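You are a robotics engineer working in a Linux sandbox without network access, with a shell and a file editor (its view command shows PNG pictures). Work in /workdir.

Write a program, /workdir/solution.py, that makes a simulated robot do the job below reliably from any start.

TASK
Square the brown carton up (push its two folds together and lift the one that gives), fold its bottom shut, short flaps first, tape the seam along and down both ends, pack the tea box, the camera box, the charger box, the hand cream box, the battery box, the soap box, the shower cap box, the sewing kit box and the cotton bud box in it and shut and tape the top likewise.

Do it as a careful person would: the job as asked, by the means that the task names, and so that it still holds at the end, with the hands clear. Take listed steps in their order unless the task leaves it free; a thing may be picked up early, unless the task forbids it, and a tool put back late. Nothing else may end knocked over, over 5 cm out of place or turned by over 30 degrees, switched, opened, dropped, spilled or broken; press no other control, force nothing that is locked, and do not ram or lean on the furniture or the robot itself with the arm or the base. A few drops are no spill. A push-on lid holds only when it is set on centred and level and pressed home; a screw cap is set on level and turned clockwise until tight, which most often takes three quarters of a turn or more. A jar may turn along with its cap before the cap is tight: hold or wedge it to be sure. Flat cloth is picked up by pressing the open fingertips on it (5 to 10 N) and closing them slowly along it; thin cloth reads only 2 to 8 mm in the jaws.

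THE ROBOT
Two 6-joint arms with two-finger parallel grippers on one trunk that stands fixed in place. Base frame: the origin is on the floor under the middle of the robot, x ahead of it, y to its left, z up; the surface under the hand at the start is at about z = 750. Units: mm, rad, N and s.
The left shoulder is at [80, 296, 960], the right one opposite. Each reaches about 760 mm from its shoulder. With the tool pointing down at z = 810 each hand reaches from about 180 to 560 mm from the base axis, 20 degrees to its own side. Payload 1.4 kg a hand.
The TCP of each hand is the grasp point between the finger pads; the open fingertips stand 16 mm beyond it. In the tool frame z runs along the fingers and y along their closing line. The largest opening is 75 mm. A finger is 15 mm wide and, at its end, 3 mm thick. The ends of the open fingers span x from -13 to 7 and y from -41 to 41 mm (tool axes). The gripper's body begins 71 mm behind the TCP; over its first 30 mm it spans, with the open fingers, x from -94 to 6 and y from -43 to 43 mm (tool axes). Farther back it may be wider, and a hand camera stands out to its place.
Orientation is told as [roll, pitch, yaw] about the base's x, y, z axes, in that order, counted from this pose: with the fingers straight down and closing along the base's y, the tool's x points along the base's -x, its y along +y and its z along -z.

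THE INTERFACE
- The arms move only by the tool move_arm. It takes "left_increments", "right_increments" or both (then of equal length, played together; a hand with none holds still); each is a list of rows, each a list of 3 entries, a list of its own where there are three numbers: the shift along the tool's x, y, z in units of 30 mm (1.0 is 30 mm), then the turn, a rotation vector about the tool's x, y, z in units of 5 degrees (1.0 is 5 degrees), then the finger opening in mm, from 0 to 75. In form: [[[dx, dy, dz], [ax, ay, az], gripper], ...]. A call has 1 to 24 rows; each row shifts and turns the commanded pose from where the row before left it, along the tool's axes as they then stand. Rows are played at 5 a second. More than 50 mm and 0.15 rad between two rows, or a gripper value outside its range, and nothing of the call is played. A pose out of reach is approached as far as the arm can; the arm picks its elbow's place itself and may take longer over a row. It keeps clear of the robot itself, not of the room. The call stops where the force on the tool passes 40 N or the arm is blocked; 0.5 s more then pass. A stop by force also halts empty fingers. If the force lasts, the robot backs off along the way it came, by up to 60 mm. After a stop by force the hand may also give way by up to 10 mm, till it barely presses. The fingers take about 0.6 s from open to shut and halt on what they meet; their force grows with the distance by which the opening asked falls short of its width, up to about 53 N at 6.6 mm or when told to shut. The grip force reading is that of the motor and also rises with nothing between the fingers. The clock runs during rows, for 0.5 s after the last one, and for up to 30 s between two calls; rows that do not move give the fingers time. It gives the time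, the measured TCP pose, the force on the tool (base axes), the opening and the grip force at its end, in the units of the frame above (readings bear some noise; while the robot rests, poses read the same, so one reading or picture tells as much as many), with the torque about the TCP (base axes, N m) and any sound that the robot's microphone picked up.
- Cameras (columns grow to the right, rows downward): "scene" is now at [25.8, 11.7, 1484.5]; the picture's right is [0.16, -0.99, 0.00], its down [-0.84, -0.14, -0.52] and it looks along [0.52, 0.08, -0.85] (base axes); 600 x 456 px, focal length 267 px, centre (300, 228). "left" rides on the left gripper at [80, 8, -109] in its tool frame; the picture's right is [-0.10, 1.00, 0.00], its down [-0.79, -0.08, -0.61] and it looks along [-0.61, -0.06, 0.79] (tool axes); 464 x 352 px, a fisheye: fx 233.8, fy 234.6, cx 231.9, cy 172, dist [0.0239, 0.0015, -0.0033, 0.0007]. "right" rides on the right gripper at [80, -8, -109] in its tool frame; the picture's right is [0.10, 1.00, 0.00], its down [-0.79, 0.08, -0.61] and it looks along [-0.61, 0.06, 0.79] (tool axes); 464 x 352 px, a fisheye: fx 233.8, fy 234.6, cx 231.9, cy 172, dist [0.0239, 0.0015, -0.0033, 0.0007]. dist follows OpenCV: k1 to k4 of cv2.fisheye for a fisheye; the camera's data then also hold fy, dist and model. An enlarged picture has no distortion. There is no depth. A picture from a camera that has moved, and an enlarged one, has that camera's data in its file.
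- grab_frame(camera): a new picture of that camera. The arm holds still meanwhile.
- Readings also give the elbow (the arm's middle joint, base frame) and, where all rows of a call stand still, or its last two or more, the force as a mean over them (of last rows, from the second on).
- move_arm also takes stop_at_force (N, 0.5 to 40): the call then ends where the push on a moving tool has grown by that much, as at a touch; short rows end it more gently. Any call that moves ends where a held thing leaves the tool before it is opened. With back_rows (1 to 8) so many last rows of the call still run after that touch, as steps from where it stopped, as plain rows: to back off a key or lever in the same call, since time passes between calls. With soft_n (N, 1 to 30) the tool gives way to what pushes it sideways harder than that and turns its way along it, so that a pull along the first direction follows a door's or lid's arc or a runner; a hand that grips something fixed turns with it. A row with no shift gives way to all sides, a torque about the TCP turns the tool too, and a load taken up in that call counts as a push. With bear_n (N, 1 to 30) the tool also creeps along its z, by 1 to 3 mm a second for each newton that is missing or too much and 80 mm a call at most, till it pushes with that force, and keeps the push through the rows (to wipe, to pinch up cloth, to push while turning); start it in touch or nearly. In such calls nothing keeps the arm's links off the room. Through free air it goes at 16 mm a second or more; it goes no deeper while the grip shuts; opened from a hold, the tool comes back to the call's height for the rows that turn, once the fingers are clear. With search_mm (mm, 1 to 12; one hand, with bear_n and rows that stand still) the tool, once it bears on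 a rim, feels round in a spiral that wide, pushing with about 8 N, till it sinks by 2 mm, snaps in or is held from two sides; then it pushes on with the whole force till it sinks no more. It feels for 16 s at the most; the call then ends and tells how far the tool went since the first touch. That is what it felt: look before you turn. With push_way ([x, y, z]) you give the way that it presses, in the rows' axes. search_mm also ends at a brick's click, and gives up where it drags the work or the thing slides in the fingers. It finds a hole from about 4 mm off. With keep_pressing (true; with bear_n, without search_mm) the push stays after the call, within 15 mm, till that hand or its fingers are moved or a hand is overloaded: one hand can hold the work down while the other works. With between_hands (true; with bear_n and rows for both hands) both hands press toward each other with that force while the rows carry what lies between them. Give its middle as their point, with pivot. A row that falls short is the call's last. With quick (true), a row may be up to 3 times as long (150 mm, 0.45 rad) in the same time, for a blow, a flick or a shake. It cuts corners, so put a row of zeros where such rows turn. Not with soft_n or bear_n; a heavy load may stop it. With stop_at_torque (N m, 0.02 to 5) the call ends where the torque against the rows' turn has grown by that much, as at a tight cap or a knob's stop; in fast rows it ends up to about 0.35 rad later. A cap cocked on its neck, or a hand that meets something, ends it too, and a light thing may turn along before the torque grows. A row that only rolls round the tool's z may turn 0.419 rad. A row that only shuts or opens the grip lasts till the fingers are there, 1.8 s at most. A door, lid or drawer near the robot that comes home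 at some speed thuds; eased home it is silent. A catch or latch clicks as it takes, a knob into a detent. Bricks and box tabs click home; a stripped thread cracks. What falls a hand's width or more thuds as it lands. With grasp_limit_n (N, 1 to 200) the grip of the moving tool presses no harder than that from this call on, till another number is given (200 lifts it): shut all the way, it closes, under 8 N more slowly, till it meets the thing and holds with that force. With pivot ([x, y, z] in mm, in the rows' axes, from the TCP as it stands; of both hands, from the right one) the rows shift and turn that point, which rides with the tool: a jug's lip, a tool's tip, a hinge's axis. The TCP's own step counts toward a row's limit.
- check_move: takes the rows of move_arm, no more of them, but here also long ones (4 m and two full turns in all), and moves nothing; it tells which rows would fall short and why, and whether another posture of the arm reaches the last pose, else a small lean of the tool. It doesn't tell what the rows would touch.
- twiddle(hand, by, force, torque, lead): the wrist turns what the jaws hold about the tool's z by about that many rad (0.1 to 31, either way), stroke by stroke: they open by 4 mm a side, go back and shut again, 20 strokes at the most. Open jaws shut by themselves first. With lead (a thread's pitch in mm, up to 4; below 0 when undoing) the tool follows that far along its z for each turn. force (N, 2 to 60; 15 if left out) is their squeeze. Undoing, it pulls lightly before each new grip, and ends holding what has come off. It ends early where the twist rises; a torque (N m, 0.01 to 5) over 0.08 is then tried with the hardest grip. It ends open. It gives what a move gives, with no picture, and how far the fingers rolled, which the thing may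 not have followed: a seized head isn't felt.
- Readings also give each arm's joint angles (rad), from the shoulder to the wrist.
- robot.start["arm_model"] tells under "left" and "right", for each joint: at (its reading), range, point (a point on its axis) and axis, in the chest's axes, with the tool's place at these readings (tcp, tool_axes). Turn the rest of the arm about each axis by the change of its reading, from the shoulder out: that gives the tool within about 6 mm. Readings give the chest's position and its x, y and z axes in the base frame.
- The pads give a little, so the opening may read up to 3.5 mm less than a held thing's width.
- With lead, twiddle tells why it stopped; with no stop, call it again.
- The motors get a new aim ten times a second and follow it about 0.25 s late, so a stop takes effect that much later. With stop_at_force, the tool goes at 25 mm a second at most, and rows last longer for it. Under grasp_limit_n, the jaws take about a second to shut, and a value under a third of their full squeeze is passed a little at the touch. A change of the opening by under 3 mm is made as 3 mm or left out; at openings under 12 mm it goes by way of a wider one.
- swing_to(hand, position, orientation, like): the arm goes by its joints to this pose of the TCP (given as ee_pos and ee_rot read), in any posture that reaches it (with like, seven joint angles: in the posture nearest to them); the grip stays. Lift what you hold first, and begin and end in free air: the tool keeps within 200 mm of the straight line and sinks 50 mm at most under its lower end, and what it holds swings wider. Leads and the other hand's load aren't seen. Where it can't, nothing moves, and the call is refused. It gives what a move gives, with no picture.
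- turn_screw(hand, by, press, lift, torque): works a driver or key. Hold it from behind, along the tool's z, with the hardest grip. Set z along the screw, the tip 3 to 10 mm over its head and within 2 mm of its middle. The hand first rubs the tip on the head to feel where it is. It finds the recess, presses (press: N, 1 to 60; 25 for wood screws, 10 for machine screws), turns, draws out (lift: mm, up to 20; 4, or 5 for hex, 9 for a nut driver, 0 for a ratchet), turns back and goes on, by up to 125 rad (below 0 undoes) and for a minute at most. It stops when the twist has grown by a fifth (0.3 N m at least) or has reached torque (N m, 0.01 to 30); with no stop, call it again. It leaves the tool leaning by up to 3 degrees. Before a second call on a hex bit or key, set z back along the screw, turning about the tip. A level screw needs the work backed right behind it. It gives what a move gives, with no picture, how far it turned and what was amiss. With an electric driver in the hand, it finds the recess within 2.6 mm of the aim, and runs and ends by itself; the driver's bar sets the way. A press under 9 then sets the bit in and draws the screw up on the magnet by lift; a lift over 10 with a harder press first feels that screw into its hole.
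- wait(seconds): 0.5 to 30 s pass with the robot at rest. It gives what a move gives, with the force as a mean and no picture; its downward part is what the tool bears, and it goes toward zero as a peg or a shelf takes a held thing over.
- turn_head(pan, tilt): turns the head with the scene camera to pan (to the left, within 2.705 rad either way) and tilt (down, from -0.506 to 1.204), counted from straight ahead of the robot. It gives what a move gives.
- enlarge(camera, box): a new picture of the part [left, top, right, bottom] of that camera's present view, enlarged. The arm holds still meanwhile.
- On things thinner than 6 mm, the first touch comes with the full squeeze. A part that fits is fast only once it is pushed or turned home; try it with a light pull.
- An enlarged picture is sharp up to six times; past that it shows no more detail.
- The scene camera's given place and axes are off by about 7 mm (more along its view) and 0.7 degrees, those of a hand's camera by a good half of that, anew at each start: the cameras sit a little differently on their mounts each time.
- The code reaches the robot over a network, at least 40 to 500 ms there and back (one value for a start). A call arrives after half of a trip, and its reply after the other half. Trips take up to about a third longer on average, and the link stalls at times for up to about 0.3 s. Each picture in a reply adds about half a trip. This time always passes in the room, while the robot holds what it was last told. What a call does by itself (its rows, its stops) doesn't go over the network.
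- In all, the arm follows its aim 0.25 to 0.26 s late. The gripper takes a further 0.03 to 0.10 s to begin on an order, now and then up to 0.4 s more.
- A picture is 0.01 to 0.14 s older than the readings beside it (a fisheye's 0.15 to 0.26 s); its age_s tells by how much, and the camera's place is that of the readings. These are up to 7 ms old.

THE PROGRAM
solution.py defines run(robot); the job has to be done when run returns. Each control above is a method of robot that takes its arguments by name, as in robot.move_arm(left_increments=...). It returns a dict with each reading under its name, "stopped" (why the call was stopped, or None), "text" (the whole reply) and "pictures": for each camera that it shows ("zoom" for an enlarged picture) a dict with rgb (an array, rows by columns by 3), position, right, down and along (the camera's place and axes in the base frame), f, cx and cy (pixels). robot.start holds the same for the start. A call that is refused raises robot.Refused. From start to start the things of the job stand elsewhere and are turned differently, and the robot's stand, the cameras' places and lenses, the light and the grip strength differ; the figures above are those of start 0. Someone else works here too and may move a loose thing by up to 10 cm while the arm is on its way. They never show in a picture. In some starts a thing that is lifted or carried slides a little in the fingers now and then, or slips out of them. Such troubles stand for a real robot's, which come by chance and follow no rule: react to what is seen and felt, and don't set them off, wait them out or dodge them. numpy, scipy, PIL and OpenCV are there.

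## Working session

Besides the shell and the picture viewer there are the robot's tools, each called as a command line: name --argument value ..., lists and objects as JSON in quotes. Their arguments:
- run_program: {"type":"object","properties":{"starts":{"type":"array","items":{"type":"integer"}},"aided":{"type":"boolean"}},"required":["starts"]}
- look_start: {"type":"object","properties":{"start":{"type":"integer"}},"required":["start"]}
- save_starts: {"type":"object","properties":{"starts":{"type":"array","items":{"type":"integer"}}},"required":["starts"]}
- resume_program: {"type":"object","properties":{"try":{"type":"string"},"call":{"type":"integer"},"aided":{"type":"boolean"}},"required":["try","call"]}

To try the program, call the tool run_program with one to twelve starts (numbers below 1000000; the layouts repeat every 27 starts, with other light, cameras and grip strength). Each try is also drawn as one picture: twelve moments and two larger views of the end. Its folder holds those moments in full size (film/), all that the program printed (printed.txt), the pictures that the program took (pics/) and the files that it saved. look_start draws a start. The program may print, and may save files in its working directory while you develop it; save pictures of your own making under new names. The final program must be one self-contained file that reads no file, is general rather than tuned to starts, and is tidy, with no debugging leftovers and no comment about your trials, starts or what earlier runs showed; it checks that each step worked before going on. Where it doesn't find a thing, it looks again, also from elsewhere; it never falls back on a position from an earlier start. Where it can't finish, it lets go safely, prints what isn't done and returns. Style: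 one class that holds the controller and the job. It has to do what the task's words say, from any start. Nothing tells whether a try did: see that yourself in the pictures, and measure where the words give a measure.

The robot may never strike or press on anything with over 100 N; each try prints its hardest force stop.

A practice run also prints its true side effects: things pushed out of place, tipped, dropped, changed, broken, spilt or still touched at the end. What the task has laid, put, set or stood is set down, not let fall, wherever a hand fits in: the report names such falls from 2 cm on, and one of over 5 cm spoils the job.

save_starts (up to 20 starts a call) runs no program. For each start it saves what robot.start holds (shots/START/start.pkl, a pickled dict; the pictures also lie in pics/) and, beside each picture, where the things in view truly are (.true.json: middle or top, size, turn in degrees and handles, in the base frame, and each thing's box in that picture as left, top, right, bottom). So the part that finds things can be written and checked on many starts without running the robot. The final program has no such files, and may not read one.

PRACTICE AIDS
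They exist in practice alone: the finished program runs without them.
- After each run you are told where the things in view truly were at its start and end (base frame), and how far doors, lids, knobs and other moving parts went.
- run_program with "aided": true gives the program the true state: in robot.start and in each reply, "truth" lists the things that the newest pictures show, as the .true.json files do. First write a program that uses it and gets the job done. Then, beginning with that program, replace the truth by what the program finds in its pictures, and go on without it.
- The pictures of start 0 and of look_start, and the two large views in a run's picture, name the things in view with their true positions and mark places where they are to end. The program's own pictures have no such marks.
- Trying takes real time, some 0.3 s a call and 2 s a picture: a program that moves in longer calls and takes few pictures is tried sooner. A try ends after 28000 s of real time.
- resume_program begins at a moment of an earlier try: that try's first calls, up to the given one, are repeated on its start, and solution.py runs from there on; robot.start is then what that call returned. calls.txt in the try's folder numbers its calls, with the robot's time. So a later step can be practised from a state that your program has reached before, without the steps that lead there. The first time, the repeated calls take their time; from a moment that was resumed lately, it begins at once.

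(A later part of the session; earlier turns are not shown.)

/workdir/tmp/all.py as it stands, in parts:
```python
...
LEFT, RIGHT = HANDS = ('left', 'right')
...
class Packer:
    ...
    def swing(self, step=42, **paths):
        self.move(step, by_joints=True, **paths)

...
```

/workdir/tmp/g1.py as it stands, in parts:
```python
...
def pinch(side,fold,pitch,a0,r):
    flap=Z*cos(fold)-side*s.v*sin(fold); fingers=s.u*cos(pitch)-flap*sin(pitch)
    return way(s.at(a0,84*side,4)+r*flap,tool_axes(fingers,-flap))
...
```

```bash
cd /workdir && cat src/d_job.py
```

```text
    # ---------------------------------------------------------------- the carton's frame

    def set_frame(self, origin, yaw):
        """u runs to the right along the carton, v away from the robot."""
        self.origin, self.yaw, self.u, self.v = origin, yaw, heading(yaw - 90), heading(yaw)

    def at(self, a, b, z):
        return self.origin + a * self.u + b * self.v + z * Z

    def both(self, make, *stages):
        """Paths for the two hands from make(hand, *stage)."""
        return {hand: [make(hand, *stage) for stage in stages] for hand in HANDS}

    def park(self, *hands):
        """Takes hands up and aside, out of the head camera's view of the work."""
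        paths = {}
        for hand in hands or HANDS:
            R = tool_axes(heading(SIDE[hand] * 10) * 0.3 - Z, -X)
            paths[hand] = way(vec(310, 340 * SIDE[hand], 1040), R)
        self.swing(**paths)

    # ---------------------------------------------------------------- the tape gun

    def shift_gun(self, grip, yaw, to_grip, to_yaw):
        """Lifts the lying gun by its handle and lays it down elsewhere."""
        R, to_R = (tool_axes(-Z, -heading(angle)) for angle in (yaw, to_yaw))
        self.swing(right=loose_way(RIGHT, grip + 90 * Z, R, 60))
        self.move(right=way(grip + 50 * Z, R))
        self.settle(RIGHT)
        self.move(15, right=[way(grip), way(grip=0)])
        self.load[RIGHT] = (5.0, vec(-54, 15, 0))
        self.move(15, right=[way(grip + 25 * Z), way(to_grip + 25 * Z, to_R), way(to_grip)])
        self.load[RIGHT] = (0.0, ZERO)
        self.move(right=[way(), way(grip=60), way(to_grip + 50 * Z), loose_way(RIGHT, to_grip + 110 * Z, to_R)])

    # ---------------------------------------------------------------- squaring

    def drag(self, spots, origin, yaw):
        """Slides the carton to another place under two fingertips, the left and the right one's at spots."""
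        paths = {}
        for hand, (a, b, z) in zip(HANDS, spots):
            track = [self.origin + share * (origin - self.origin) + z * Z
                     + turn(Z, self.yaw + share * (yaw - self.yaw)) @ vec(b, -a, 0) for share in (0, 0.33, 0.67, 1)]
            p, q = track[0], track[-1]
            R = within_reach(hand, [p + 60 * Z, q + 60 * Z], tool_axes(-Z, arm_base(hand) - p), (3, 1, 2), 0.12)
            pull = 3 * unit(q - p) - 6 * Z
            paths[hand] = [tip_way(p + 60 * Z, R, 0), tip_way(p + 10 * Z, R), tip_way(p, R, 0, -6 * Z),
                           *[tip_way(point, R, 0, pull) for point in track], tip_way(q, R, 0, -4 * Z),
                           tip_way(q, R), tip_way(q + 60 * Z, R)]
        self.swing(**{hand: path[0] for hand, path in paths.items()})
        self.move(**{hand: path[1] for hand, path in paths.items()})
        self.move(12, pressing=True, **{hand: path[2:] for hand, path in paths.items()})

    def at_fold(self, hand, a, z, force, lean):
        """The edge of the upper fingertip at a fold of the flat carton."""
        inward, grip = self.u * SIDE[hand], 0 if hand == LEFT else 10
        R = tool_axes(inward * sin(lean) - Z * cos(lean) + 0.35 * self.v, -self.v)
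        edge = TIP - Y * SIDE[hand] * (3 + grip / 2)
        return way(self.at(a, -10, z + (6 + grip) * sin(lean)) - R @ edge, R, grip, force)

    def square_up(self, left_lean=40, right_lean=37):
        """Pushes the folds together, lifts the right one and takes it well past upright."""
        u = self.u

        def left(a, z, force=ZERO, more=0):
            return self.at_fold(LEFT, a, z, force, left_lean + more)

        def right(a, z, force=ZERO, more=0):
            return self.at_fold(RIGHT, a, z, force, right_lean + more)

        def arc(angle, push):
            return right(120 + 170 * cos(angle), 170 * sin(angle) - 6, -push * (u * cos(angle) + Z * sin(angle)),
                         -angle / 10)

        self.swing(left=left(-140, 90), right=right(310, 90))
        self.move(left=left(-138, 25), right=right(308, 25))
        self.move(8, pressing=True, left=left(-132, 0, -8 * Z), right=right(304, 0, -2 * Z))
        self.move(8, pressing=True, right=right(278, 0, -5 * u - 2 * Z))
        self.show()
        self.origin = self.origin - 12 * u
        self.move(10, pressing=True, left=left(-120, 0, 11 * u - 8 * Z), right=right(290, 0, -14 * u - 2 * Z))
        self.show()
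        stages = ((14, 17), (30, 14), (55, 8), (80, 6), (98, 6))
        self.move(10, pressing=True, right=[arc(*stage) for stage in stages],
                  left=[left(-120, 0, max(push * cos(angle) - 3, 0) * u - 8 * Z, angle / 10) for angle, push in stages])
        self.move(left=[left(-140, 70, more=10), left(-280, 170)])
        self.move(10, right=[arc(115, 7), arc(135, 7), arc(120, 3), arc(105, 3), arc(90, 3), right(210, 215, more=-9)])

    # ---------------------------------------------------------------- turning the carton

    def on_short_flap(self, hand, edge, yaw, tilt, pitch, grip=None, back=0, lift=0, shear=90):
        """A pinch on the near short flap of the carton tilted up about its far edge on the table."""
        ahead, u = heading(yaw), heading(yaw - 90)
        along, across = ahead * cos(tilt) - Z * sin(tilt), ahead * sin(tilt) + Z * cos(tilt)
        flap = u * cos(shear) + across * sin(shear)
        fingers = along * cos(pitch) - flap * sin(pitch)
        p = edge + (3 + lift) * Z - SIDE[hand] * 121 * u + 92 * flap - (self.length - (19 if pitch > 0 else 30)) * along - back * fingers
        return way(p, tool_axes(fingers, -flap), grip)

    def stand_up(self, to_centre, to_yaw):
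        """Takes the lying carton by its near short flaps and stands it on its far end."""
        start, yaw, shear = self.at(0, self.length - 135, 0), self.yaw, self.shear
        end = to_centre - 86 * heading(to_yaw)
        half, half_yaw = 0.65 * start + 0.35 * end, min(to_yaw, to_yaw / 4)
        pinch = self.on_short_flap
        self.swing(left=pinch(LEFT, start + 120 * Z, yaw, 0, 40, 75, 45, 0, shear))
        self.move(left=[pinch(LEFT, start, yaw, 0, 20, 75, 46, 0, shear), pinch(LEFT, start, yaw, 0, 15, 75, 0, 0, shear),
                        way(grip=0)])
        self.note_('pinched')
        self.move(15, left=[pinch(LEFT, start, yaw, 10, 15, 0, 0, 0, 85), pinch(LEFT, (start + half) / 2, yaw, 30, 15),
                            pinch(LEFT, half, half_yaw, 50, 15)])
        self.note_('50')
        self.swing(right=pinch(RIGHT, half, half_yaw, 50, -35, 75, 60))
        self.move(right=[pinch(RIGHT, half, half_yaw, 50, -35), way(grip=0)])
        self.note_('right')
        self.move(left=[way(grip=24), pinch(LEFT, half, half_yaw, 50, -35), way(grip=0)])
        self.note_('regrasped')
        self.move(15, **self.both(pinch, (0.6 * half + 0.4 * end, max(half_yaw, to_yaw / 3) if to_yaw > 0 else to_yaw, 66, -35, 0, 0, 8),
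                                  (end + 15 * Y, min(to_yaw, to_yaw / 2), 84, -35, 0, 0, 8), (end, to_yaw, 93, -35, 0, 0, 8),
                                  (end, to_yaw, 90, -35, 0, 0, -3)))
        self.relax()
        self.set_frame(to_centre + (self.length - 87.5) * Z, to_yaw)

    def bent(self, hand, end, *folds):
        """The path that folds the upright short flap at one end, pinched by a hand, inward by these angles."""
        p, R = self.want[hand][:2]
        hinge = np.r_[p[:2], self.origin[2]]
        turns = [turn(self.v, fold * SIDE[end]) for fold in folds]
        return [way(hinge + Q @ (p - hinge), Q @ R) for Q in turns]

    def splay(self, to_centre, to_yaw):
        """Bends the short flaps, both still pinched, outward and draws the carton to the packing place."""
        self.move(15, **{hand: self.bent(hand, hand, -25, -50, -78, -42) for hand in HANDS})
        self.note_('splayed')
        self.move(left=[way(grip=30), self.withdrawn(LEFT, 70)])
        p, R = self.want[RIGHT][:2]
        Q = turn(Z, to_yaw - self.yaw)
        self.move(15, right=way(np.r_[to_centre[:2], self.origin[2]] + Q @ (p - self.origin), Q @ R))
        self.move(right=way(grip=30))
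        self.move(right=self.withdrawn(RIGHT, 70))

    # ---------------------------------------------------------------- folding

    def crease(self, end):
        self.move(15, right=self.bent(RIGHT, end, 15, 30, 52, 25))
        self.move(right=[way(grip=40), self.withdrawn(RIGHT, 75)])

    def crease_left(self):
        R = tool_axes(self.v * sin(35) - Z * cos(35), -self.v)
        p = self.at(-121, 6, 68)
        self.swing(right=loose_way(RIGHT, p + 65 * Z - 30 * self.v, R, 60))
        self.move(right=[way(p, R), way(grip=0)])
        self.crease(LEFT)

    def fingertip(self, hand, a, b, z, lean, grip=None, force=ZERO):
        """A fingertip over the carton, the hand leaning out over its own end."""
        inward = self.u * SIDE[hand]
        if hand == LEFT:
            return tip_way(self.at(a, b, z), tool_axes(inward * sin(lean) - Z * cos(lean), -Z), grip, force)
        R = tool_axes(inward * sin(lean) - Z * cos(lean) + 0.45 * self.v, -self.v)
        return tip_way(self.at(a, b, z), within_reach(hand, self.at(a, b, z), R), grip, force)

    def bar(self, a, z, lean=36):
        """The right hand with the slope of its fingers about level, to press the short flaps down."""
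        R = turn(self.u, 6) @ tool_axes(-self.u * sin(lean) - Z * cos(lean), -self.u)
        return tip_way(self.at(a, -24, z), within_reach(RIGHT, self.at(a, -24, z), R, (1, 3, 2), 0.04), 0)

    def fold_short_flaps(self):
        self.swing(right=self.bar(10, 125, 45))
        for stage in ((10, 90, 45), (-10, 50, 42), (-35, 0), (-38, -35)):
            self.move(15, right=self.bar(*stage))
            self.note_('right')
        self.move(right=[self.bar(-35, 40), self.bar(-35, 115), self.bar(-120, 115)])
        for stage in ((-115, 85, 34), (-90, 55, 30), (-56, 25, 27), (-52, -8)):
            self.move(15, right=self.bar(*stage))
            self.note_('left')

    def on_long_flap(self, side, fold, grip=None, back=0):
        """The left hand at the left end of the back (side 1) or front (-1) long flap."""
        flap, pitch = Z * cos(fold) - side * self.v * sin(fold), 6
        fingers = self.u * cos(pitch) - flap * sin(pitch)
        return way(self.at(-102, 84 * side, 4) + 60 * flap - back * fingers, tool_axes(fingers, -flap), grip)

    def fold_long_flaps(self):
        pinch, tip = self.on_long_flap, self.fingertip
        leave = [self.bar(-45, 70), self.bar(0, 130)]
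        self.see_standing()
        self.swing(left=pinch(1, 0, 60, 80))
        self.move(left=[pinch(1, 0), way(grip=0)])
        self.move(12, left=[pinch(1, fold) for fold in (15, 30, 43)])
        self.note_('back 43')
        self.move(right=leave)
        self.move(12, left=[pinch(1, 60), pinch(1, 74)])
        self.note_('back 76')
        self.swing(right=tip(RIGHT, 85, 14, 120, 25, 0))
        self.move(15, right=[tip(RIGHT, 70, 14, 60, 25), tip(RIGHT, 70, 14, 26, 25)])
        self.move(15, left=pinch(1, 78), right=tip(RIGHT, 70, 14, 18, 25, 0, -3 * Z))
        self.note_('R on')
        self.move(left=[way(grip=12), pinch(1, 78, back=70)])
        self.note_('released')
        self.move(12, right=tip(RIGHT, 70, 14, 7, 25, 0, -8 * Z))
        self.note_('back flat')
        self.move(left=[pinch(-1, 0, 60, 80), pinch(-1, 0), way(grip=0)])
        self.move(12, left=[pinch(-1, fold) for fold in (15, 30, 45, 60, 76)])
        self.note_('front')
        self.move(left=[way(grip=14), pinch(-1, 50, 50), pinch(-1, 50, back=75)])
        self.swing(left=self.straddle(-25, 120, a=-130))
        self.move(left=self.straddle(-30, 75))
        self.move(12, left=[self.straddle(-57 + 60 * sin(fold), 4 + 60 * cos(fold), (self.v * cos(fold) - Z * sin(fold)) * push)
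                            for fold, push in ((15, 0), (35, 0), (55, 1), (72, 2))] + [self.straddle(0, 7, -12 * Z)])
        self.move(right=[tip(RIGHT, 70, 14, 7, 25), tip(RIGHT, 75, 10, 50, 25), tip(RIGHT, 160, -40, 130, 25)])

    def straddle(self, b, z, force=ZERO, a=-75):
        """The left hand's open fingertips, one for each long flap."""
        R = tool_axes(self.u * sin(35) - Z * cos(35), -self.u)
        return tip_way(self.at(a, b, z), within_reach(LEFT, self.at(a, b, z), R, (2, 1, 2), 0.04), 52, force)

    # ---------------------------------------------------------------- taping

    def take_gun(self, grip, yaw):
        """Picks the lying gun up with the hand camera toward its nose."""
        R = tool_axes(-Z, heading(yaw))
        self.swing(right=loose_way(RIGHT, grip + 110 * Z, R, 60))
        self.move(right=way(grip + 50 * Z, R))
        self.settle(RIGHT)
        self.move(15, right=[way(grip), way(grip=0)])
        self.load[RIGHT], self.contact[RIGHT] = (5.0, vec(54, -15, 0)), ROLLER
        self.move(15, right=[way(grip + 50 * Z), loose_way(RIGHT, grip + 200 * Z, R)])

    def roller(self, a, z, lean, push=(0, 0), skew=0):
        """The gun nose down with its roller over the seam; push is along u and z."""
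        u = heading(self.yaw - 90 + skew)
        R = tool_axes(np.cross(Z, u), u * sin(lean) - Z * cos(lean))
        return way(self.at(a, 0, z) + self.aside - R @ ROLLER, R, 0, push[0] * self.u + push[1] * Z)

    def anchor(self, z, force=ZERO, back=0):
        """The left fingertips on the far left corner of the shut carton, out of the gun's way."""
        R = tool_axes(heading(-90) * sin(60) - Z * cos(60), -Z) @ turn(Z, -50)
        return tip_way(self.at(-78, 64, z) - back * R[:, 2], R, 0, force)

    def touch(self, normal, distance):
        """Corrects the roller's place by the face that it is pressed on."""
        p, R = self.pose(RIGHT)
        self.aside = self.aside + normal * ((p + R @ ROLLER - self.aside - self.origin) @ normal - distance)

    def tape(self):
        roller = self.roller
        self.aside = ZERO
        self.swing(right=roller(240, 60, 12))
        self.move(right=roller(165, 20, 12))
        self.settle(RIGHT)
        self.see_roller()
        self.move(15, right=[roller(160, -66, 12)])
        self.move(8, right=[roller(134, -66, 12), roller(134, -66, 12, (-4.5, 0))])
        self.note_('on wall')
        self.tape2()

    def tape2(self):
        roller = self.roller
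        self.touch(self.u, 134)
        self.move(8, right=[roller(134, -6, 12, (-4.5, 0.5)), roller(134, 14, 12), roller(130, 32, 12),
                            roller(112, 30, 12), roller(112, 19, 12), roller(112, 19, 12, (0, -7))])
        self.touch(Z, 19)
        self.note_('edge')
        self.troller()
        self.move(8, right=roller(30, 19, 12, (-0.5, -7)))
        self.note_('top')
        self.move(left=[self.straddle(0, 7), self.straddle(0, 50), self.straddle(30, 70, a=-200)])
        self.swing(left=self.anchor(50, back=40))
        self.move(left=self.anchor(25))
        self.move(12, left=[self.anchor(7), self.anchor(7, -17 * Z)])
        self.note_('anchored')
        self.move(8, right=[roller(-50, 19, 30, (-0.5, -7), 4), roller(-110, 19, 52, (-0.5, -7), 8)])
        self.note_('far edge')
        self.troller()
        self.move(8, right=[roller(-118, 19, 52, skew=8), roller(-144, 18, 52, skew=8), roller(-144, -8, 52, skew=8),
                            roller(-134, -8, 52, skew=8), roller(-134, -8, 52, (4.5, 0), 8)])
        self.touch(-self.u, 134)
        self.note_('round')
        self.move(8, right=roller(-134, -66, 52, (4.5, -0.5), 8))
        self.note_('down')
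        self.troller()
        self.move(8, right=[roller(-134, -66, 52, skew=8), roller(-155, -60, 52, skew=8)])
        self.move(left=[self.anchor(7), self.anchor(40, back=30)])
        self.park(LEFT)
        self.move(right=roller(-165, 70, 40, skew=8))

    def put_gun(self, grip, yaw):
        R = tool_axes(-Z, heading(yaw))
        self.swing(right=[self.roller(240, 80, 12), loose_way(RIGHT, grip + 200 * Z, R)])
        self.move(right=way(grip + 50 * Z, R))
        self.move(10, right=way(grip + 5 * Z))
        self.load[RIGHT], self.contact[RIGHT] = (0.0, ZERO), TIP
        self.move(10, right=[way(grip), way(), way(grip=60), way(grip + 50 * Z)])
        self.move(right=loose_way(RIGHT, grip + 130 * Z, R))

    def hook(self, hand, centre, yaw, pitch, gap=0, squeeze=0):
        """The pad of the outer one of the open fingers on an end wall, the inner finger beside a long wall."""
        inward, slant = heading(yaw - 90) * SIDE[hand], heading(yaw) * cos(pitch) - Z * sin(pitch)
        R = tool_axes(inward * sin(36) + slant * cos(36), np.cross(slant, heading(yaw - 90)))
        return way(centre - (124 + gap) * inward - R @ self.contact[hand], R, 75, squeeze * inward)

    def lay_down(self, to_centre, to_yaw):
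        """Takes the carton between both hands and lays it on its back, its open end toward the robot."""
        start, yaw = self.at(0, -57, -62), self.yaw
        end = to_centre - 15 * heading(to_yaw) + 145 * Z
        top = (start + end) / 2 + 92 * Z
        self.contact = {hand: TIP + 37.5 * SIDE[hand] * Y for hand in HANDS}
        self.swing(**{hand: loose_way(hand, *self.hook(hand, start + 110 * Z, yaw, 45, 60)[:3]) for hand in HANDS})
        self.move(**self.both(self.hook, (start + 30 * Z, yaw, 35, 70), (start, yaw, 27, 25)))
        self.note_('near')
        self.move(8, **self.both(self.hook, (start, yaw, 27), (start, yaw, 27, 0, 6)))
        self.note_('squeezed')
        for stage in ((start + 70 * Z, yaw, 35, 0, 6), (top, to_yaw, 62, 0, 6), (top, to_yaw, 92, 0, 6),
                      (end + 25 * Z - 20 * X, to_yaw, 94, 0, 6), (end - 5 * Z, to_yaw, 92, 0, 6)):
            self.move(10, **self.both(self.hook, stage))
            self.note_('turning')
        self.move(10, **self.both(self.hook, (end, to_yaw, 92), (end + 10 * Z, to_yaw, 85, 25), (end + 80 * Z, to_yaw, 70, 40)))
        self.contact = {hand: TIP for hand in HANDS}
```

```bash
cd /workdir && cat dev/d.py dev/e1.py dry.py show.sh dev/mk.sh solution.py
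```

```text
import pickle, glob, time, os
np.set_printoptions(precision=1,suppress=True,linewidth=200)
class Dev(Packer):
    def __init__(s,robot,resume=None,old=None):
        s.T={}; s.n=0; s.cam=None
        Packer.__init__(s,robot)
        s.note(robot.start)
        if resume:
            s.__dict__.update(pickle.load(open(glob.glob(f'/workdir/runs/{resume[0]:03d}_*{resume[2] if len(resume)>2 else ""}/ck_{resume[1]}.pkl')[0],'rb')))
        if old:
            cmd,grip,mem,s.n,s.T=pickle.load(open(glob.glob(f'/workdir/runs/{old[0]:03d}_*/ck_{old[1]}.pkl')[0],'rb')); s.cam=mem.get('cam')
            s.sent={h:tuple(cmd[h][:2]) for h in HANDS}; s.want={h:way(*cmd[h][:2],grip[h]) for h in HANDS}
    def note(s,r):
        for t in r.get('truth') or []: s.T[t['name']]=t
        if 'scene' in r.get('pictures',{}): s.cam={k:v for k,v in r['pictures']['scene'].items() if k!='rgb'}
    def call(s,c,**a):
        r=Packer.call(s,c,**a); s.n+=1; s.note(r)
        if r.get('stopped'): print('STOP',s.n,r['stopped'][:110])
        for l in r['text'].split('\n'):
            if not l.startswith(('t:','left_','right_','chest','head pan','heard','left joints','right joints','stopped','stops so')) and c=='move_arm' and l.strip(): print('TEXT',s.n,l[:200])
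        return r
    def ck(s,tag=''):
        pickle.dump({k:v for k,v in s.__dict__.items() if k not in('robot','reading')},open(f'ck_{s.n}.pkl','wb')); print('--ck',s.n,tag,'t',s.reading['t'])
    def brief(s):
        for h in HANDS:
            p,R=s.pose(h); c,C=s.want[h][:2]; d=p+R@s.contact[h]-s.origin; e=p+R@s.contact[h]-c-C@s.contact[h]; A=np.c_[s.u,s.v,Z]
            if abs(d@s.u)<260: print(f'{h[0]} tip={(d@A).round()} err={(e@A).round()} op={s.opening(h)}',end=' ')
        print()
    def show(s,*hs,tag=''):
        for h in hs or HANDS:
            p,R=s.pose(h); c,C=s.want[h][:2]
            print(f"{tag} {h[0]} p={p} err={p-c} {np.degrees(rotvec(R@C.T))} F={s.reading[h+'_wrist_force']} op={s.opening(h)}")
    def pic(s,c='scene'): return s.call('grab_frame',camera=c)['pictures'][c]
    def zo(s,P,w=130):
        from vis import proj
        if s.cam is None: s.pic()
        u=np.clip(proj(s.cam,P),[w,w*.76],[600-w,456-w*.76]); s.T={k:v for k,v in s.T.items() if 'carton' not in k}
        s.call('enlarge',camera='scene',box=[int(b) for b in(u[0]-w,u[1]-w*.76,u[0]+w,u[1]+w*.76)]); s.ang()
    def ang(s):
        print('   ',{''.join(w[0] for w in n.replace('brown carton ','').replace('back','Back').split()):round(t['now']) for n,t in sorted(s.T.items()) if 'now' in t}, [s.T['brown carton'][k] for k in('centre','yaw','tilt')] if 'brown carton' in s.T else None,[x[7:] for x in s.sounds]); s.sounds=[]

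    # ---- truth in place of vision
    def fresh(s,P=None,w=150):
        s.T={k:v for k,v in s.T.items() if 'carton' not in k}
        if P is None: s.pic()
        else:
            from vis import proj
            if s.cam is None: s.pic()
            u=np.clip(proj(s.cam,P),[w,w*.76],[600-w,456-w*.76]); s.call('enlarge',camera='scene',box=[int(b) for b in(u[0]-w,u[1]-w*.76,u[0]+w,u[1]+w*.76)])
    def tcarton(s):
        """front wall centre, axes (u, toward top flaps, inward), shear"""
        T={k.replace('brown carton','').strip():t for k,t in s.T.items() if 'carton' in k}
        def res(x):
            R=Rotation.from_rotvec(x[3:6]).as_matrix(); t=vec(cos(x[6]*50),0,sin(x[6]*50)); A=vec(-120,0,2); B=vec(120,0,2); n=vec(t[2],0,-t[0])
            W={'front':ZERO,'right':B+85*t+1.8*n,'left':A+85*t-1.8*n,'back':(A+B)/2+170*t+vec(0,0,1.8+6*cos(x[6]*50)**8)}; out=[]; w=lambda p:x[:3]*100+R@p
            for k,e in T.items():
                p=k.split()
                if k=='': out.append(w(ZERO)-e['centre'])
                elif k=='inside': out.append(w(vec(0,-45,86))-e['top'])
                elif p[1]=='wall':
                    out+=[w(W[p[0]])-e['centre'],.7*(w({'right':B,'left':A+170*t,'back':B+170*t}[p[0]])-e['pivot'])]
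                else: out.append(w(W[p[0]]+Y*(1 if p[1]=='top' else -1)*(46.6 if p[0] in('left','right') else 51))-e['pivot'])
                if 'axis' in e:
                    d={'wall':Y,'front':X,'back':X,'left':t,'right':t}['wall' if p[1]=='wall' else p[0]]; out.append(60*np.cross(R@d,e['axis']))
                if 'yaw' in e: out.append([60*sin(bearing(R[:,0])-e['yaw'])])
                if k.endswith('wall') and 'now' in e: out.append([3*(x[6]*50-(180-e['now'] if p[0]=='back' else e['now']))])
            return np.concatenate(out)
        best=min((least_squares(res,np.r_[4.5,-1,8.5,rotvec(turn(Z,-90)@turn(X,-a)),b]) for a,b in((0,.04),(0,1.5),(90,1.7),(180,1.8),(270,1.8))),key=lambda r:r.cost); x=best.x
        return x[:3]*100,Rotation.from_rotvec(x[3:6]).as_matrix(),x[6]*50,len(T)
    def where(s,P=None,w=150,tag=''):
        s.fresh(P,w); o,R,sh,n=s.tcarton(); c=o+R@vec(85*cos(sh),0,86*sin(sh))
        print(f'  {tag} carton mid={c} yaw={bearing(R[:,0])+90:.0f} phi={np.degrees(np.arctan2(-R[2,1],R[2,2]))%360:.0f} roll={np.degrees(R[2,0]):.0f} shear={sh:.0f} n={n}',end=''); s.ang2(); return o,R,sh,c
    def ang2(s):
        print('',{''.join(w[0] for w in n.replace('brown carton ','').replace('back','Back').split()[:2]):round(t['now']) for n,t in sorted(s.T.items()) if 'now' in t and 'flap' in n and abs(t['now'])>3},[x[7:] for x in s.sounds]); s.sounds=[]
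    def see_lying(s):
        o,R,sh,c=s.where(); up=R[2,2]>0
        if not up: o=o+R@vec(170*cos(sh),0,172*sin(sh))
        s.set_frame(vec(o[0],o[1],TABLE),bearing(R[:,0])+90); s.shear=sh if up else 180-sh
    def see_standing(s):
        o,R,sh,c=s.where(); s.set_frame(c+46.6*Z,bearing(R[:,0])+90); s.shear=sh
    def see_gun(s):
        s.T.pop('blue tape gun',0); s.pic(); t=s.T['blue tape gun']; print('  gun',t['centre'],t['yaw'],t['tilt'])
        return vec(*t['handles'][0][:2],TABLE+30)+48*heading(t['yaw']),t['yaw']
    def note_(s,tag):
        if getattr(s,'quiet',0): return
        s.brief(); o=s.where(s.origin if s.origin[2]>800 else None,130,tag=tag); s.ck()
        if getattr(s,'guard',0) and norm((o[3]-s.origin)[:2])>s.guard: raise RuntimeError('carton moved')
    def troller(s):
        s.T.pop('blue tape gun',0); s.pic(); s.T.get('blue tape gun') or s.pic('right')
        if 'blue tape gun' not in s.T: return
        t=s.T['blue tape gun']; d=vec(*t['centre'])-t['handles'][0]
        p,R=s.pose(RIGHT); n=unit(R[:,2]-unit(d)*(unit(d)@R[:,2])); e=unit(d); f=np.cross(n,e)
        ang=np.degrees(np.arctan2(17.7,93.7)); a=e*cos(ang)+f*sin(ang); b=e*sin(ang)-f*cos(ang)
        r=vec(*t['centre'])+141*a-50*b; A=np.c_[s.u,s.v,Z]
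        print('  roller true',(r-s.origin)@A,'read',(p+R@ROLLER-s.origin)@A); return r,p+R@ROLLER
    def see_roller(s):
        r,q=s.troller(); s.aside=s.aside+q-r; s.pic('left')
    def look_gun(s,grip,yaw):
        s.swing(right=loose_way(RIGHT,grip+170*Z+40*heading(yaw),tool_axes(-Z,heading(yaw)),60)); s.T.pop('blue tape gun',0); s.pic('right')
        t=s.T['blue tape gun']; print('  gun',t['centre'],t['yaw'],t['tilt'])
        return vec(*t['handles'][0][:2],TABLE+30)+48*heading(t['yaw']),t['yaw']
    def force(s,h):
        q=inverse(h,*s.read_pose(h))[0]; d=inverse(h,*s.sent[h])[0]-q
        J=np.stack([give(h,q[None],e[None],s.contact[h])[0] for e in np.eye(3)],1)
        F=np.linalg.lstsq(J/LAG[:,None],d/LAG,rcond=None)[0]; A=np.c_[s.u,s.v,Z]
        print('   ',h[0],'defl',np.degrees(d),'F',F@A,'read',vec(*s.reading[h+'_wrist_force'])@A)
def run(robot):
    s=Dev(robot,resume=(90,193)); self=s; s.guard=0
    s.length=189; s.shear=90
    s.stand_up(vec(440,-90,750),-6); s.note_('stood'); s.splay(vec(440,-280,750),3); s.park(); s.see_standing(); s.ck()
"""kinematic dry run of the loader's files (no physics): finds unreachable poses"""
import sys,os,re,pickle,numpy as np
sys.path.insert(0,'/workdir/dev'); os.makedirs('/workdir/tmp/dry',exist_ok=True); os.chdir('/workdir/tmp/dry')
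G={'__name__':'exp'}
os.system('cd /workdir; cat src/*.py > tmp/all.py')
for f in re.search(r'in "(.*)"\.split',open('/workdir/solution.py').read()).group(1).split(): exec(compile(open('/workdir/'+f).read(),f,'exec'),G)
class R:
    start=pickle.load(open(f'/workdir/shots/{sys.argv[1] if len(sys.argv)>1 else 1}/start.pkl','rb'))
    def __getattr__(s,n): return lambda **k: dict(s.start,stopped=None,text='',truth=[],pictures=dict(s.start['pictures'],zoom=s.start['pictures']['scene']))
D=G['Dev']; rp=D.read_pose; D.read_pose=lambda s,h: s.sent[h] if hasattr(s,'sent') else rp(s,h)
D.tcarton=lambda s:(0,0,90)
D.show=D.ang=D.ck=D.settle=D.where=D.note_=D.see_standing=D.see_roller=D.touch=D.troller=lambda *a,**k:None
def sl(s):
    s.set_frame(G['vec'](495,-100,750),0); s.shear=72
D.look_gun=lambda s,*a:a; D.see_lying=sl; D.see_gun=lambda s:(G['vec'](400,-570,780),35)
pl=D.play
def play(s,rows,*a,**k):
    for h in rows:
        q=np.array([r[0] for r in rows[h]]); p,R=G['forward'](h,q); m=G['inverse'](h,p,R)[1]; c=p+R@[88,0,-118]
        if m.min()<.03: print('  tight',sys._getframe(2).f_code.co_name,sys._getframe(2).f_lineno,h,round(m.min(),2),p[m.argmin()],np.degrees(q[m.argmin()]).round())
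        b=(c[:,0]<182)&(c[:,2]<900)
        if b.any(): print('  body',sys._getframe(2).f_code.co_name,sys._getframe(2).f_lineno,h,c[b][0])
    return pl(s,rows,*a,**k)
D.play=play
wr=G['within_reach']
def wr2(h,P,R,*a,**k):
    Q=wr(h,P,R,*a,**k); d=np.degrees(G['rotvec'](R.T@Q))
    if np.linalg.norm(d)>7: print('  lean',sys._getframe(1).f_code.co_name,sys._getframe(2).f_lineno,h,d.round())
    return Q
G['within_reach']=wr2
G['run'](R()); print('dry ok')
#!/bin/sh
# show.sh [skip] [cols] [scale]
cd /workdir; d=$(./last.sh); grep -v ^reach $d/log.txt | cut -c1-240; python3 mont.py tmp/a.png ${2:-4} ${3:-0.6} $(ls $d/pics/*.png | tail -n +$((${1:-0}+1)))
#!/bin/sh
# loader for development runs: the program is the given files, run in order
cat > /workdir/solution.py <<EOT
import sys, traceback
sys.path.insert(0, '/workdir/dev')
_log = open('log.txt', 'w', buffering=1)
_G = {'__name__': 'exp'}
for _f in "$*".split():
    _src = open('/workdir/' + _f).read()
    open('src_' + _f.split('/')[-1], 'w').write(_src)
    exec(compile(_src, _f, 'exec'), _G)
def run(robot):
    out = sys.stdout
    sys.stdout = _log
    try:
        _G['run'](robot)
    except Exception:
        traceback.print_exc(file=_log); print(traceback.format_exc()[-600:], file=out)
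    sys.stdout = out
EOT
import sys, traceback
sys.path.insert(0, '/workdir/dev')
_log = open('log.txt', 'w', buffering=1)
_G = {'__name__': 'exp'}
for _f in "tmp/all.py dev/d.py dev/e1.py".split():
    _src = open('/workdir/' + _f).read()
    open('src_' + _f.split('/')[-1], 'w').write(_src)
    exec(compile(_src, _f, 'exec'), _G)
def run(robot):
    out = sys.stdout
    sys.stdout = _log
    try:
        _G['run'](robot)
    except Exception:
        traceback.print_exc(file=_log); print(traceback.format_exc()[-600:], file=out)
    sys.stdout = out
```

```bash
cd /workdir && cat runs/091_start1/log.txt | cut -c1-240; cat dev/vis.py mont.py last.sh dev/geo.py; ls runs/091_start1 runs/091_start1/pics
```

```text
l tip=[-119.  -98.   89.] err=[ 2.  2. -2.] op=2.5 
  pinched carton mid=[486.1 -85.5 839.4] yaw=-5 phi=180 roll=0 shear=88 n=7 {'lb': 90} []
--ck 196  t 331.0
l tip=[-114.  -39.  180.] err=[2. 3. 3.] op=2.5 
  50 carton mid=[503.6 -98.2 846.9] yaw=-7 phi=229 roll=0 shear=88 n=7 {'lb': 90} []
--ck 198  t 333.9
l tip=[-125.  -32.  181.] err=[-10.  10.   4.] op=2.5 r tip=[129. -24. 178.] err=[ 3.  2. -2.] op=0.0 
  right carton mid=[520.1 -81.7 848.3] yaw=-4 phi=228 roll=-0 shear=88 n=7 {'rt': 8} []
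--ck 201  t 338.8
l tip=[-117.  -26.  179.] err=[-2. -1. -0.] op=2.0 r tip=[127. -23. 180.] err=[1. 3. 0.] op=0.0 
  regrasped carton mid=[549.2 -80.1 826.7] yaw=-3 phi=252 roll=-0 shear=88 n=7 {'lt': 4, 'rt': 6} []
--ck 203  t 343.6
STOP 204 stopped in row 10 (left hand): the held thing left the tool; the commanded pose is now the measured one
l tip=[-121.   19.   42.] err=[ 0.  0. -0.] op=0.0 r tip=[124.   9.  44.] err=[ 1. -4.  0.] op=0.0 
  stood carton mid=[504.6 -85.9 802.1] yaw=-7 phi=270 roll=-0 shear=88 n=7 {'rt': 6} []
--ck 207  t 348.4
l tip=[-147.   20.   35.] err=[2. 1. 3.] op=0.0 r tip=[151.   9.  32.] err=[-1. -3. -1.] op=0.0 
  splayed carton mid=[ 492.5 -102.7  854.7] yaw=-14 phi=268 roll=29 shear=88 n=7 {'rb': 90, 'rt': 6} []
--ck 209  t 353.0
   carton mid=[ 488.4 -108.5  802.1] yaw=-13 phi=270 roll=0 shear=88 n=6 {'rb': 90, 'rt': 5} []
--ck 215  t 363.8
import numpy as np, json, cv2
from PIL import Image
def load(path):
    c=json.load(open(path[:-4]+'.json'))
    c={k:(np.array(v) if isinstance(v,list) else v) for k,v in c.items()}
    c['rgb']=np.array(Image.open(path).convert('RGB')); return c
def proj(c,P):
    d=np.asarray(P,float)-c['position']; x,y,z=d@c['right'],d@c['down'],d@c['along']
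    if 'dist' in c and c.get('model')=='fisheye':
        r=np.hypot(x,y)+1e-9; t=np.arctan2(r,z); k=c['dist']; td=t*(1+k[0]*t**2+k[1]*t**4+k[2]*t**6+k[3]*t**8)
        return np.stack([c['cx']+c['f']*td*x/r,c['cy']+c['fy']*td*y/r],-1)
    return np.stack([c['cx']+c['f']*x/z,c['cy']+c['f']*y/z],-1)
def ray(c,uv):
    uv=np.asarray(uv,float); x=(uv[...,0]-c['cx'])/c['f']; y=(uv[...,1]-c['cy'])/c.get('fy',c['f']); z=np.ones_like(x)
    if c.get('model')=='fisheye':
        td=np.hypot(x,y)+1e-9; t=td.copy(); k=c['dist']
        for _ in range(8): t=td/(1+k[0]*t**2+k[1]*t**4+k[2]*t**6+k[3]*t**8)
        x,y,z=x/td*np.sin(t),y/td*np.sin(t),np.cos(t)
    d=x[...,None]*c['right']+y[...,None]*c['down']+z[...,None]*c['along']
    return d/np.linalg.norm(d,axis=-1,keepdims=True)
def hit(c,uv,z):
    d=ray(c,uv); return c['position']+d*((z-c['position'][2])/d[...,2])[...,None]
def rect(c,o,a,b,ra,rb,s=3,grid=20):
    A=np.arange(ra[0],ra[1],1/s); B=np.arange(rb[1],rb[0],-1/s)
    P=np.asarray(o)+A[None,:,None]*np.asarray(a)+B[:,None,None]*np.asarray(b)
    uv=(proj(c,P)-.5).astype(np.float32)
    im=cv2.remap(c['rgb'],uv[...,0],uv[...,1],cv2.INTER_CUBIC)
    if grid:
        ov=im.copy()
        for g in range(int(np.ceil(ra[0]/grid))*grid,int(ra[1]),grid):
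            x=int((g-ra[0])*s); cv2.line(ov,(x,0),(x,im.shape[0]),(0,255,0),1); cv2.putText(im,str(g),(x+2,12),0,.35,(255,255,255)); cv2.putText(ov,str(g),(x+2,12),0,.35,(255,255,255))
        for g in range(int(np.ceil(rb[0]/grid))*grid,int(rb[1]),grid):
            y=int((rb[1]-g)*s); cv2.line(ov,(0,y),(im.shape[1],y),(0,255,0),1); cv2.putText(im,str(g),(2,y-2),0,.35,(255,255,255)); cv2.putText(ov,str(g),(2,y-2),0,.35,(255,255,255))
        im=cv2.addWeighted(im,.75,ov,.25,0)
    return im
def save(im,p): Image.fromarray(im).save(p)
import sys
from PIL import Image, ImageDraw
def mont(files, out, cols=2, scale=1.0, label=True):
    ims=[Image.open(f).convert('RGB') for f in files]
    ims=[i.resize((int(i.width*scale),int(i.height*scale)),Image.LANCZOS) if scale!=1 else i for i in ims]
    w=max(i.width for i in ims);h=max(i.height for i in ims)
    rows=(len(ims)+cols-1)//cols
    M=Image.new('RGB',(w*cols,h*rows))
    for k,i in enumerate(ims):
        M.paste(i,((k%cols)*w,(k//cols)*h))
        if label: ImageDraw.Draw(M).text(((k%cols)*w+3,(k//cols)*h+3),files[k].split('/')[-1][:-4],fill=(255,255,0))
    M.save(out)
if __name__=='__main__':
    mont(sys.argv[4:],sys.argv[1],int(sys.argv[2]),float(sys.argv[3]))
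#!/bin/sh
ls -d /workdir/runs/* | tail -${1:-1} | head -1
"""offline clearance of a hand from the standing carton (carton frame a,b,z; z=0 at the short flaps' hinge)"""
import numpy as np
def _box(x,y,z,d=6):
    g=np.stack(np.meshgrid(*[np.linspace(a,b,max(2,int(abs(b-a)/d)+1)) for a,b in(x,y,z)],indexing='ij'),-1)
    m=np.zeros(g.shape[:3],bool); m[[0,-1]]=m[:,[0,-1]]=m[:,:,[0,-1]]=True
    return g[m]
def hand_points(op):
    f=[]
    for z in np.arange(17,-54,-3.5):
        x0=np.interp(z,[-53,-51,-38,-20,17],[-97,-97,-65,-42,-5])
        for x in np.linspace(x0,6,8):
            for y in(op/2,op/2+3+(17-z)*(.33 if x>-30 else .15)): f+=[(x,y,z),(x,-y,z)]
    f=np.array(f)
    return dict(tip=f[f[:,2]>=0],finger=f[f[:,2]<0],body=_box((-97,6),(-43,43),(-85,-53)),motor=_box((-72,-15),(-30,30),(-140,-85)),
                cam=np.r_[_box((70,106),(-24,24),(-136,-100)),_box((0,80),(-6,6),(-128,-116))],wrist=_box((-125,45),(-45,45),(-215,-145),10))
def panels(l=0,r=0,f=0,b=0,depth=183):
    s,c=lambda d:np.sin(np.radians(d)),lambda d:np.cos(np.radians(d)); A=np.array
    P={}
    for n,e,t in(('l',-1,l),('r',1,r)):
        P[n+'flap']=(A([120*e,-79,0]),A([0,158,0]),86*A([-e*s(t),0,c(t)])); P[n+'wall']=(A([120*e,-86,0]),A([0,172,0]),A([0,0,-depth]))
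    for n,e,t in(('f',-1,f),('b',1,b)):
        P[n+'flap']=(A([-118,84*e,4]),A([236,0,0]),84*A([0,-e*s(t),c(t)])); P[n+'wall']=(A([-120,84*e,4]),A([240,0,0]),A([0,0,-depth-4]))
    return P
def dist(pts,pan):
    o,e1,e2=pan; d=pts-o
    q=np.clip(d@e1/(e1@e1),0,1)[:,None]*e1+np.clip(d@e2/(e2@e2),0,1)[:,None]*e2
    return np.linalg.norm(d-q,axis=1).min()-2
def clear(s,w,op,below=20,skip=(),**k):
    p,R=w[:2]; A=np.c_[s.u,s.v,[0,0,1]]; out=[]
    for n,pan in panels(**k).items():
        best=min(((dist((p+pts@R.T-s.origin)@A,pan),part) for part,pts in hand_points(op).items() if (n,part) not in skip and (n,'*') not in skip),default=(99,''))
        if best[0]<below: out.append(f'{n}/{best[1]}:{best[0]:.0f}')
    return ' '.join(out)
runs/091_start1:
calls.txt
ck_196.pkl
ck_198.pkl
ck_201.pkl
ck_203.pkl
ck_207.pkl
ck_209.pkl
ck_215.pkl
film
film.png
log.txt
pics
printed.txt
solution.py
src_all.py
src_d.py
src_e1.py

runs/091_start1/pics:
249_scene.json
249_scene.png
252_scene.json
252_scene.png
254_scene.json
254_scene.png
257_scene.json
257_scene.png
259_scene.json
259_scene.png
263_zoom.json
263_zoom.png
265_zoom.json
265_zoom.png
272_scene.json
272_scene.png
```

View /workdir/tmp/a.png

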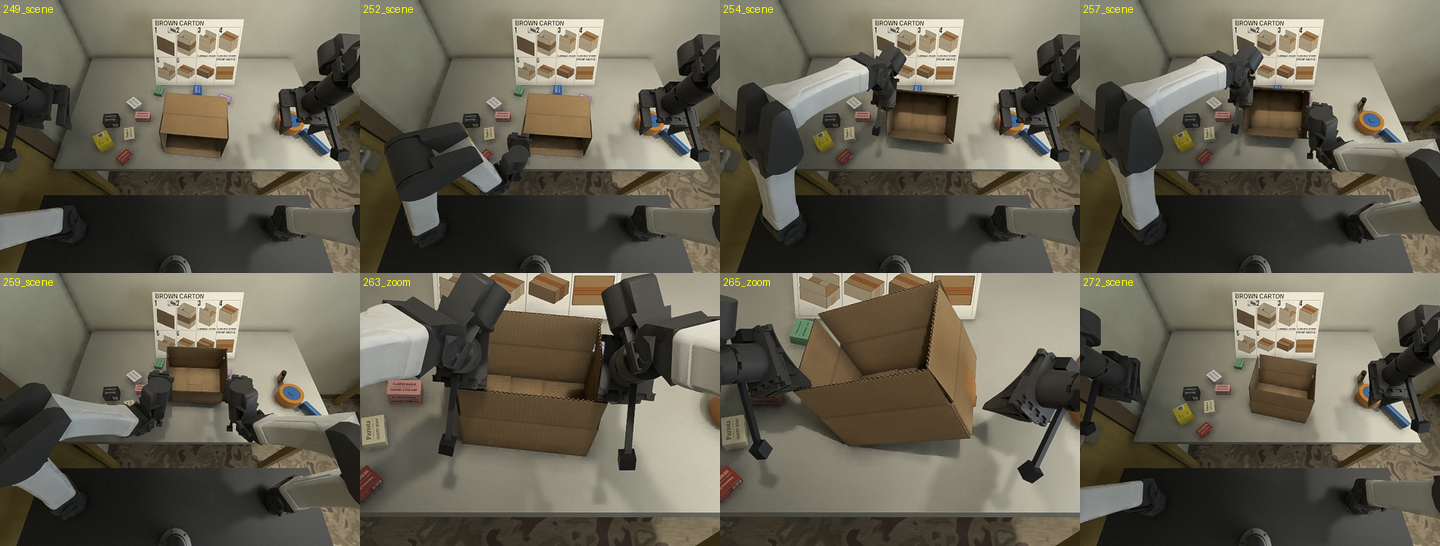

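```bash
cd /workdir && python3 - <<'E'
import re
p='src/d_job.py'; t=open(p).read()
t=t.replace("self.swing(right=pinch(RIGHT, half, half_yaw, 50, -35, 75, 60))","self.swing(right=pinch(RIGHT, half, half_yaw, 50, -35, 75, 100))")
open(p,'w').write(t)
E
python3 dry.py
```

```text
dry ok
```

resume_program --try "090_start1" --call 193 --aided true

```text
start 1: the program ran to its end; ended at 364 s after 21 calls; force stops 0; side effects: none; picture: runs/092_start1/film.png
truly, at the start (base frame, mm): brown carton middle [470.0, -60.0, 752.0], turned -90.0 degrees; tea box middle [409.0, 318.0, 773.0], turned -147.0 degrees; brown carton inside top [425.0, -60.0, 838.0], turned -90.0 degrees; camera box middle [517.0, 304.0, 772.0], turned 94.0 degrees; charger box middle [616.0, 211.0, 767.0], turned -134.0 degrees; hand cream box middle [540.0, 130.0, 768.0], turned -87.0 degrees; battery box middle [711.0, -104.0, 764.0], turned -3.0 degrees; soap box middle [449.0, 214.0, 762.0], turned 11.0 degrees; shower cap box middle [713.0, 95.0, 762.0], turned -14.0 degrees; sewing kit box middle [340.0, 221.0, 760.0], turned 140.0 degrees; cotton bud box middle [660.0, -239.0, 761.0], turned 65.0 degrees; blue tape gun middle [488.0, -461.0, 779.0], turned 2.0 degrees; brown carton back bottom flap middle [376.0, -230.0, 762.0], turned to 0.0 degrees (shut 90.0, open 0.0); brown carton left bottom flap middle [380.0, -25.0, 759.0], turned to 0.0 degrees (shut 90.0, open 0.0); brown carton left wall middle [470.0, -25.0, 759.0], turned to 2.0 degrees (shut 90.0, open 0.0); brown carton front bottom flap middle [376.0, -60.0, 752.0], turned to 0.0 degrees (shut 90.0, open 0.0)
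truly, at the end (base frame, mm): brown carton middle [521.0, -268.0, 802.0], turned -90.0 degrees; tea box middle [409.0, 318.0, 773.0], turned -147.0 degrees; camera box middle [517.0, 304.0, 772.0], turned 94.0 degrees; charger box middle [616.0, 211.0, 767.0], turned -134.0 degrees; hand cream box middle [542.0, 161.0, 768.0], turned -91.0 degrees; battery box middle [711.0, -104.0, 764.0], turned -3.0 degrees; soap box middle [449.0, 214.0, 762.0], turned 11.0 degrees; shower cap box middle [713.0, 95.0, 762.0], turned -14.0 degrees; sewing kit box middle [340.0, 221.0, 760.0], turned 140.0 degrees; cotton bud box middle [660.0, -239.0, 761.0], turned 65.0 degrees; brown carton back top flap middle [348.0, -275.0, 896.0], turned to 0.8 degrees (shut 90.0, open 0.0); brown carton right top flap middle [436.0, -418.0, 884.0], turned to -35.5 degrees (shut 90.0, open 0.0); brown carton back wall middle [347.0, -275.0, 802.0], turned to 91.9 degrees (shut 90.0, open 0.0); brown carton front top flap middle [521.0, -268.0, 896.0], turned to 0.4 degrees (shut 90.0, open 0.0); brown carton right wall middle [435.0, -393.0, 802.0], turned to 88.1 degrees (shut 90.0, open 0.0); brown carton left top flap middle [432.0, -125.0, 884.0], turned to -35.1 degrees (shut 90.0, open 0.0)
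truly, parts that move: brown carton back bottom flap turns from 90 (shut) to 0 (open) degrees: 0 at the start, 0 to 0 on the way, 0 at the end; brown carton left bottom flap turns from 90 (shut) to 0 (open) degrees: 0 at the start, 0 to 89.9 on the way, 89.9 at the end; brown carton left wall turns from 90 (shut) to 0 (open) degrees: 2 at the start, 2 to 88.1 on the way, 88.1 at the end; brown carton front bottom flap turns from 90 (shut) to 0 (open) degrees: 0 at the start, 0 to 90.2 on the way, 90.2 at the end; brown carton right top flap turns from 90 (shut) to 0 (open) degrees: -0 at the start, -42.7 to 2.3 on the way, -35.5 at the end; brown carton right wall turns from 90 (shut) to 0 (open) degrees: 88.1 at the start, 88.1 to 88.1 on the way, 88.1 at the end; brown carton front top flap turns from 90 (shut) to 0 (open) degrees: 0.4 at the start, 0.4 to 0.4 on the way, 0.4 at the end; brown carton right bottom flap turns from 90 (shut) to 0 (open) degrees: 89.9 at the start, 89.9 to 89.9 on the way, 89.9 at the end
```

```bash
cd /workdir && ./show.sh 1 4 0.55
```

```text
l tip=[-119.  -98.   89.] err=[ 2.  2. -1.] op=2.5 
  pinched carton mid=[486.3 -85.5 839.9] yaw=-5 phi=180 roll=-0 shear=88 n=7 {'fb': 90} []
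--ck 196  t 331.2
l tip=[-113.  -39.  179.] err=[2. 3. 2.] op=2.5 
  50 carton mid=[502.8 -98.8 846.9] yaw=-7 phi=229 roll=-0 shear=88 n=7 {'lb': 90} []
--ck 198  t 334.1
l tip=[-116.  -38.  180.] err=[-1.  4.  3.] op=2.5 r tip=[131. -28. 173.] err=[ 5. -2. -7.] op=2.8 
  right carton mid=[504.4 -95.1 847.2] yaw=-7 phi=229 roll=0 shear=88 n=7 {} []
--ck 201  t 340.1
l tip=[-114.  -27.  178.] err=[ 1. -1. -2.] op=2.5 r tip=[131. -28. 173.] err=[ 5. -2. -7.] op=2.8 
  regrasped carton mid=[509.2 -95.6 847.2] yaw=-9 phi=228 roll=0 shear=88 n=7 {} []
--ck 203  t 344.8
l tip=[-123.   20.   61.] err=[-1. -2. -0.] op=2.5 r tip=[124.   4.  39.] err=[-0. -4. -1.] op=2.8 
  stood carton mid=[439.6 -96.5 803.8] yaw=-9 phi=269 roll=0 shear=88 n=7 {} []
--ck 206  t 348.4
l tip=[-165.   18.   38.] err=[-1. -4. -7.] op=2.5 r tip=[150.   7.  32.] err=[-1. -1.  2.] op=2.8 
  splayed carton mid=[438.8 -93.1 802.7] yaw=-8 phi=270 roll=-0 shear=88 n=7 {'lt': -43, 'rb': 90, 'rt': -40} []
--ck 208  t 352.9
   carton mid=[ 434.8 -271.5  802.2] yaw=0 phi=270 roll=0 shear=88 n=7 {'rt': -36} []
--ck 214  t 363.7
```

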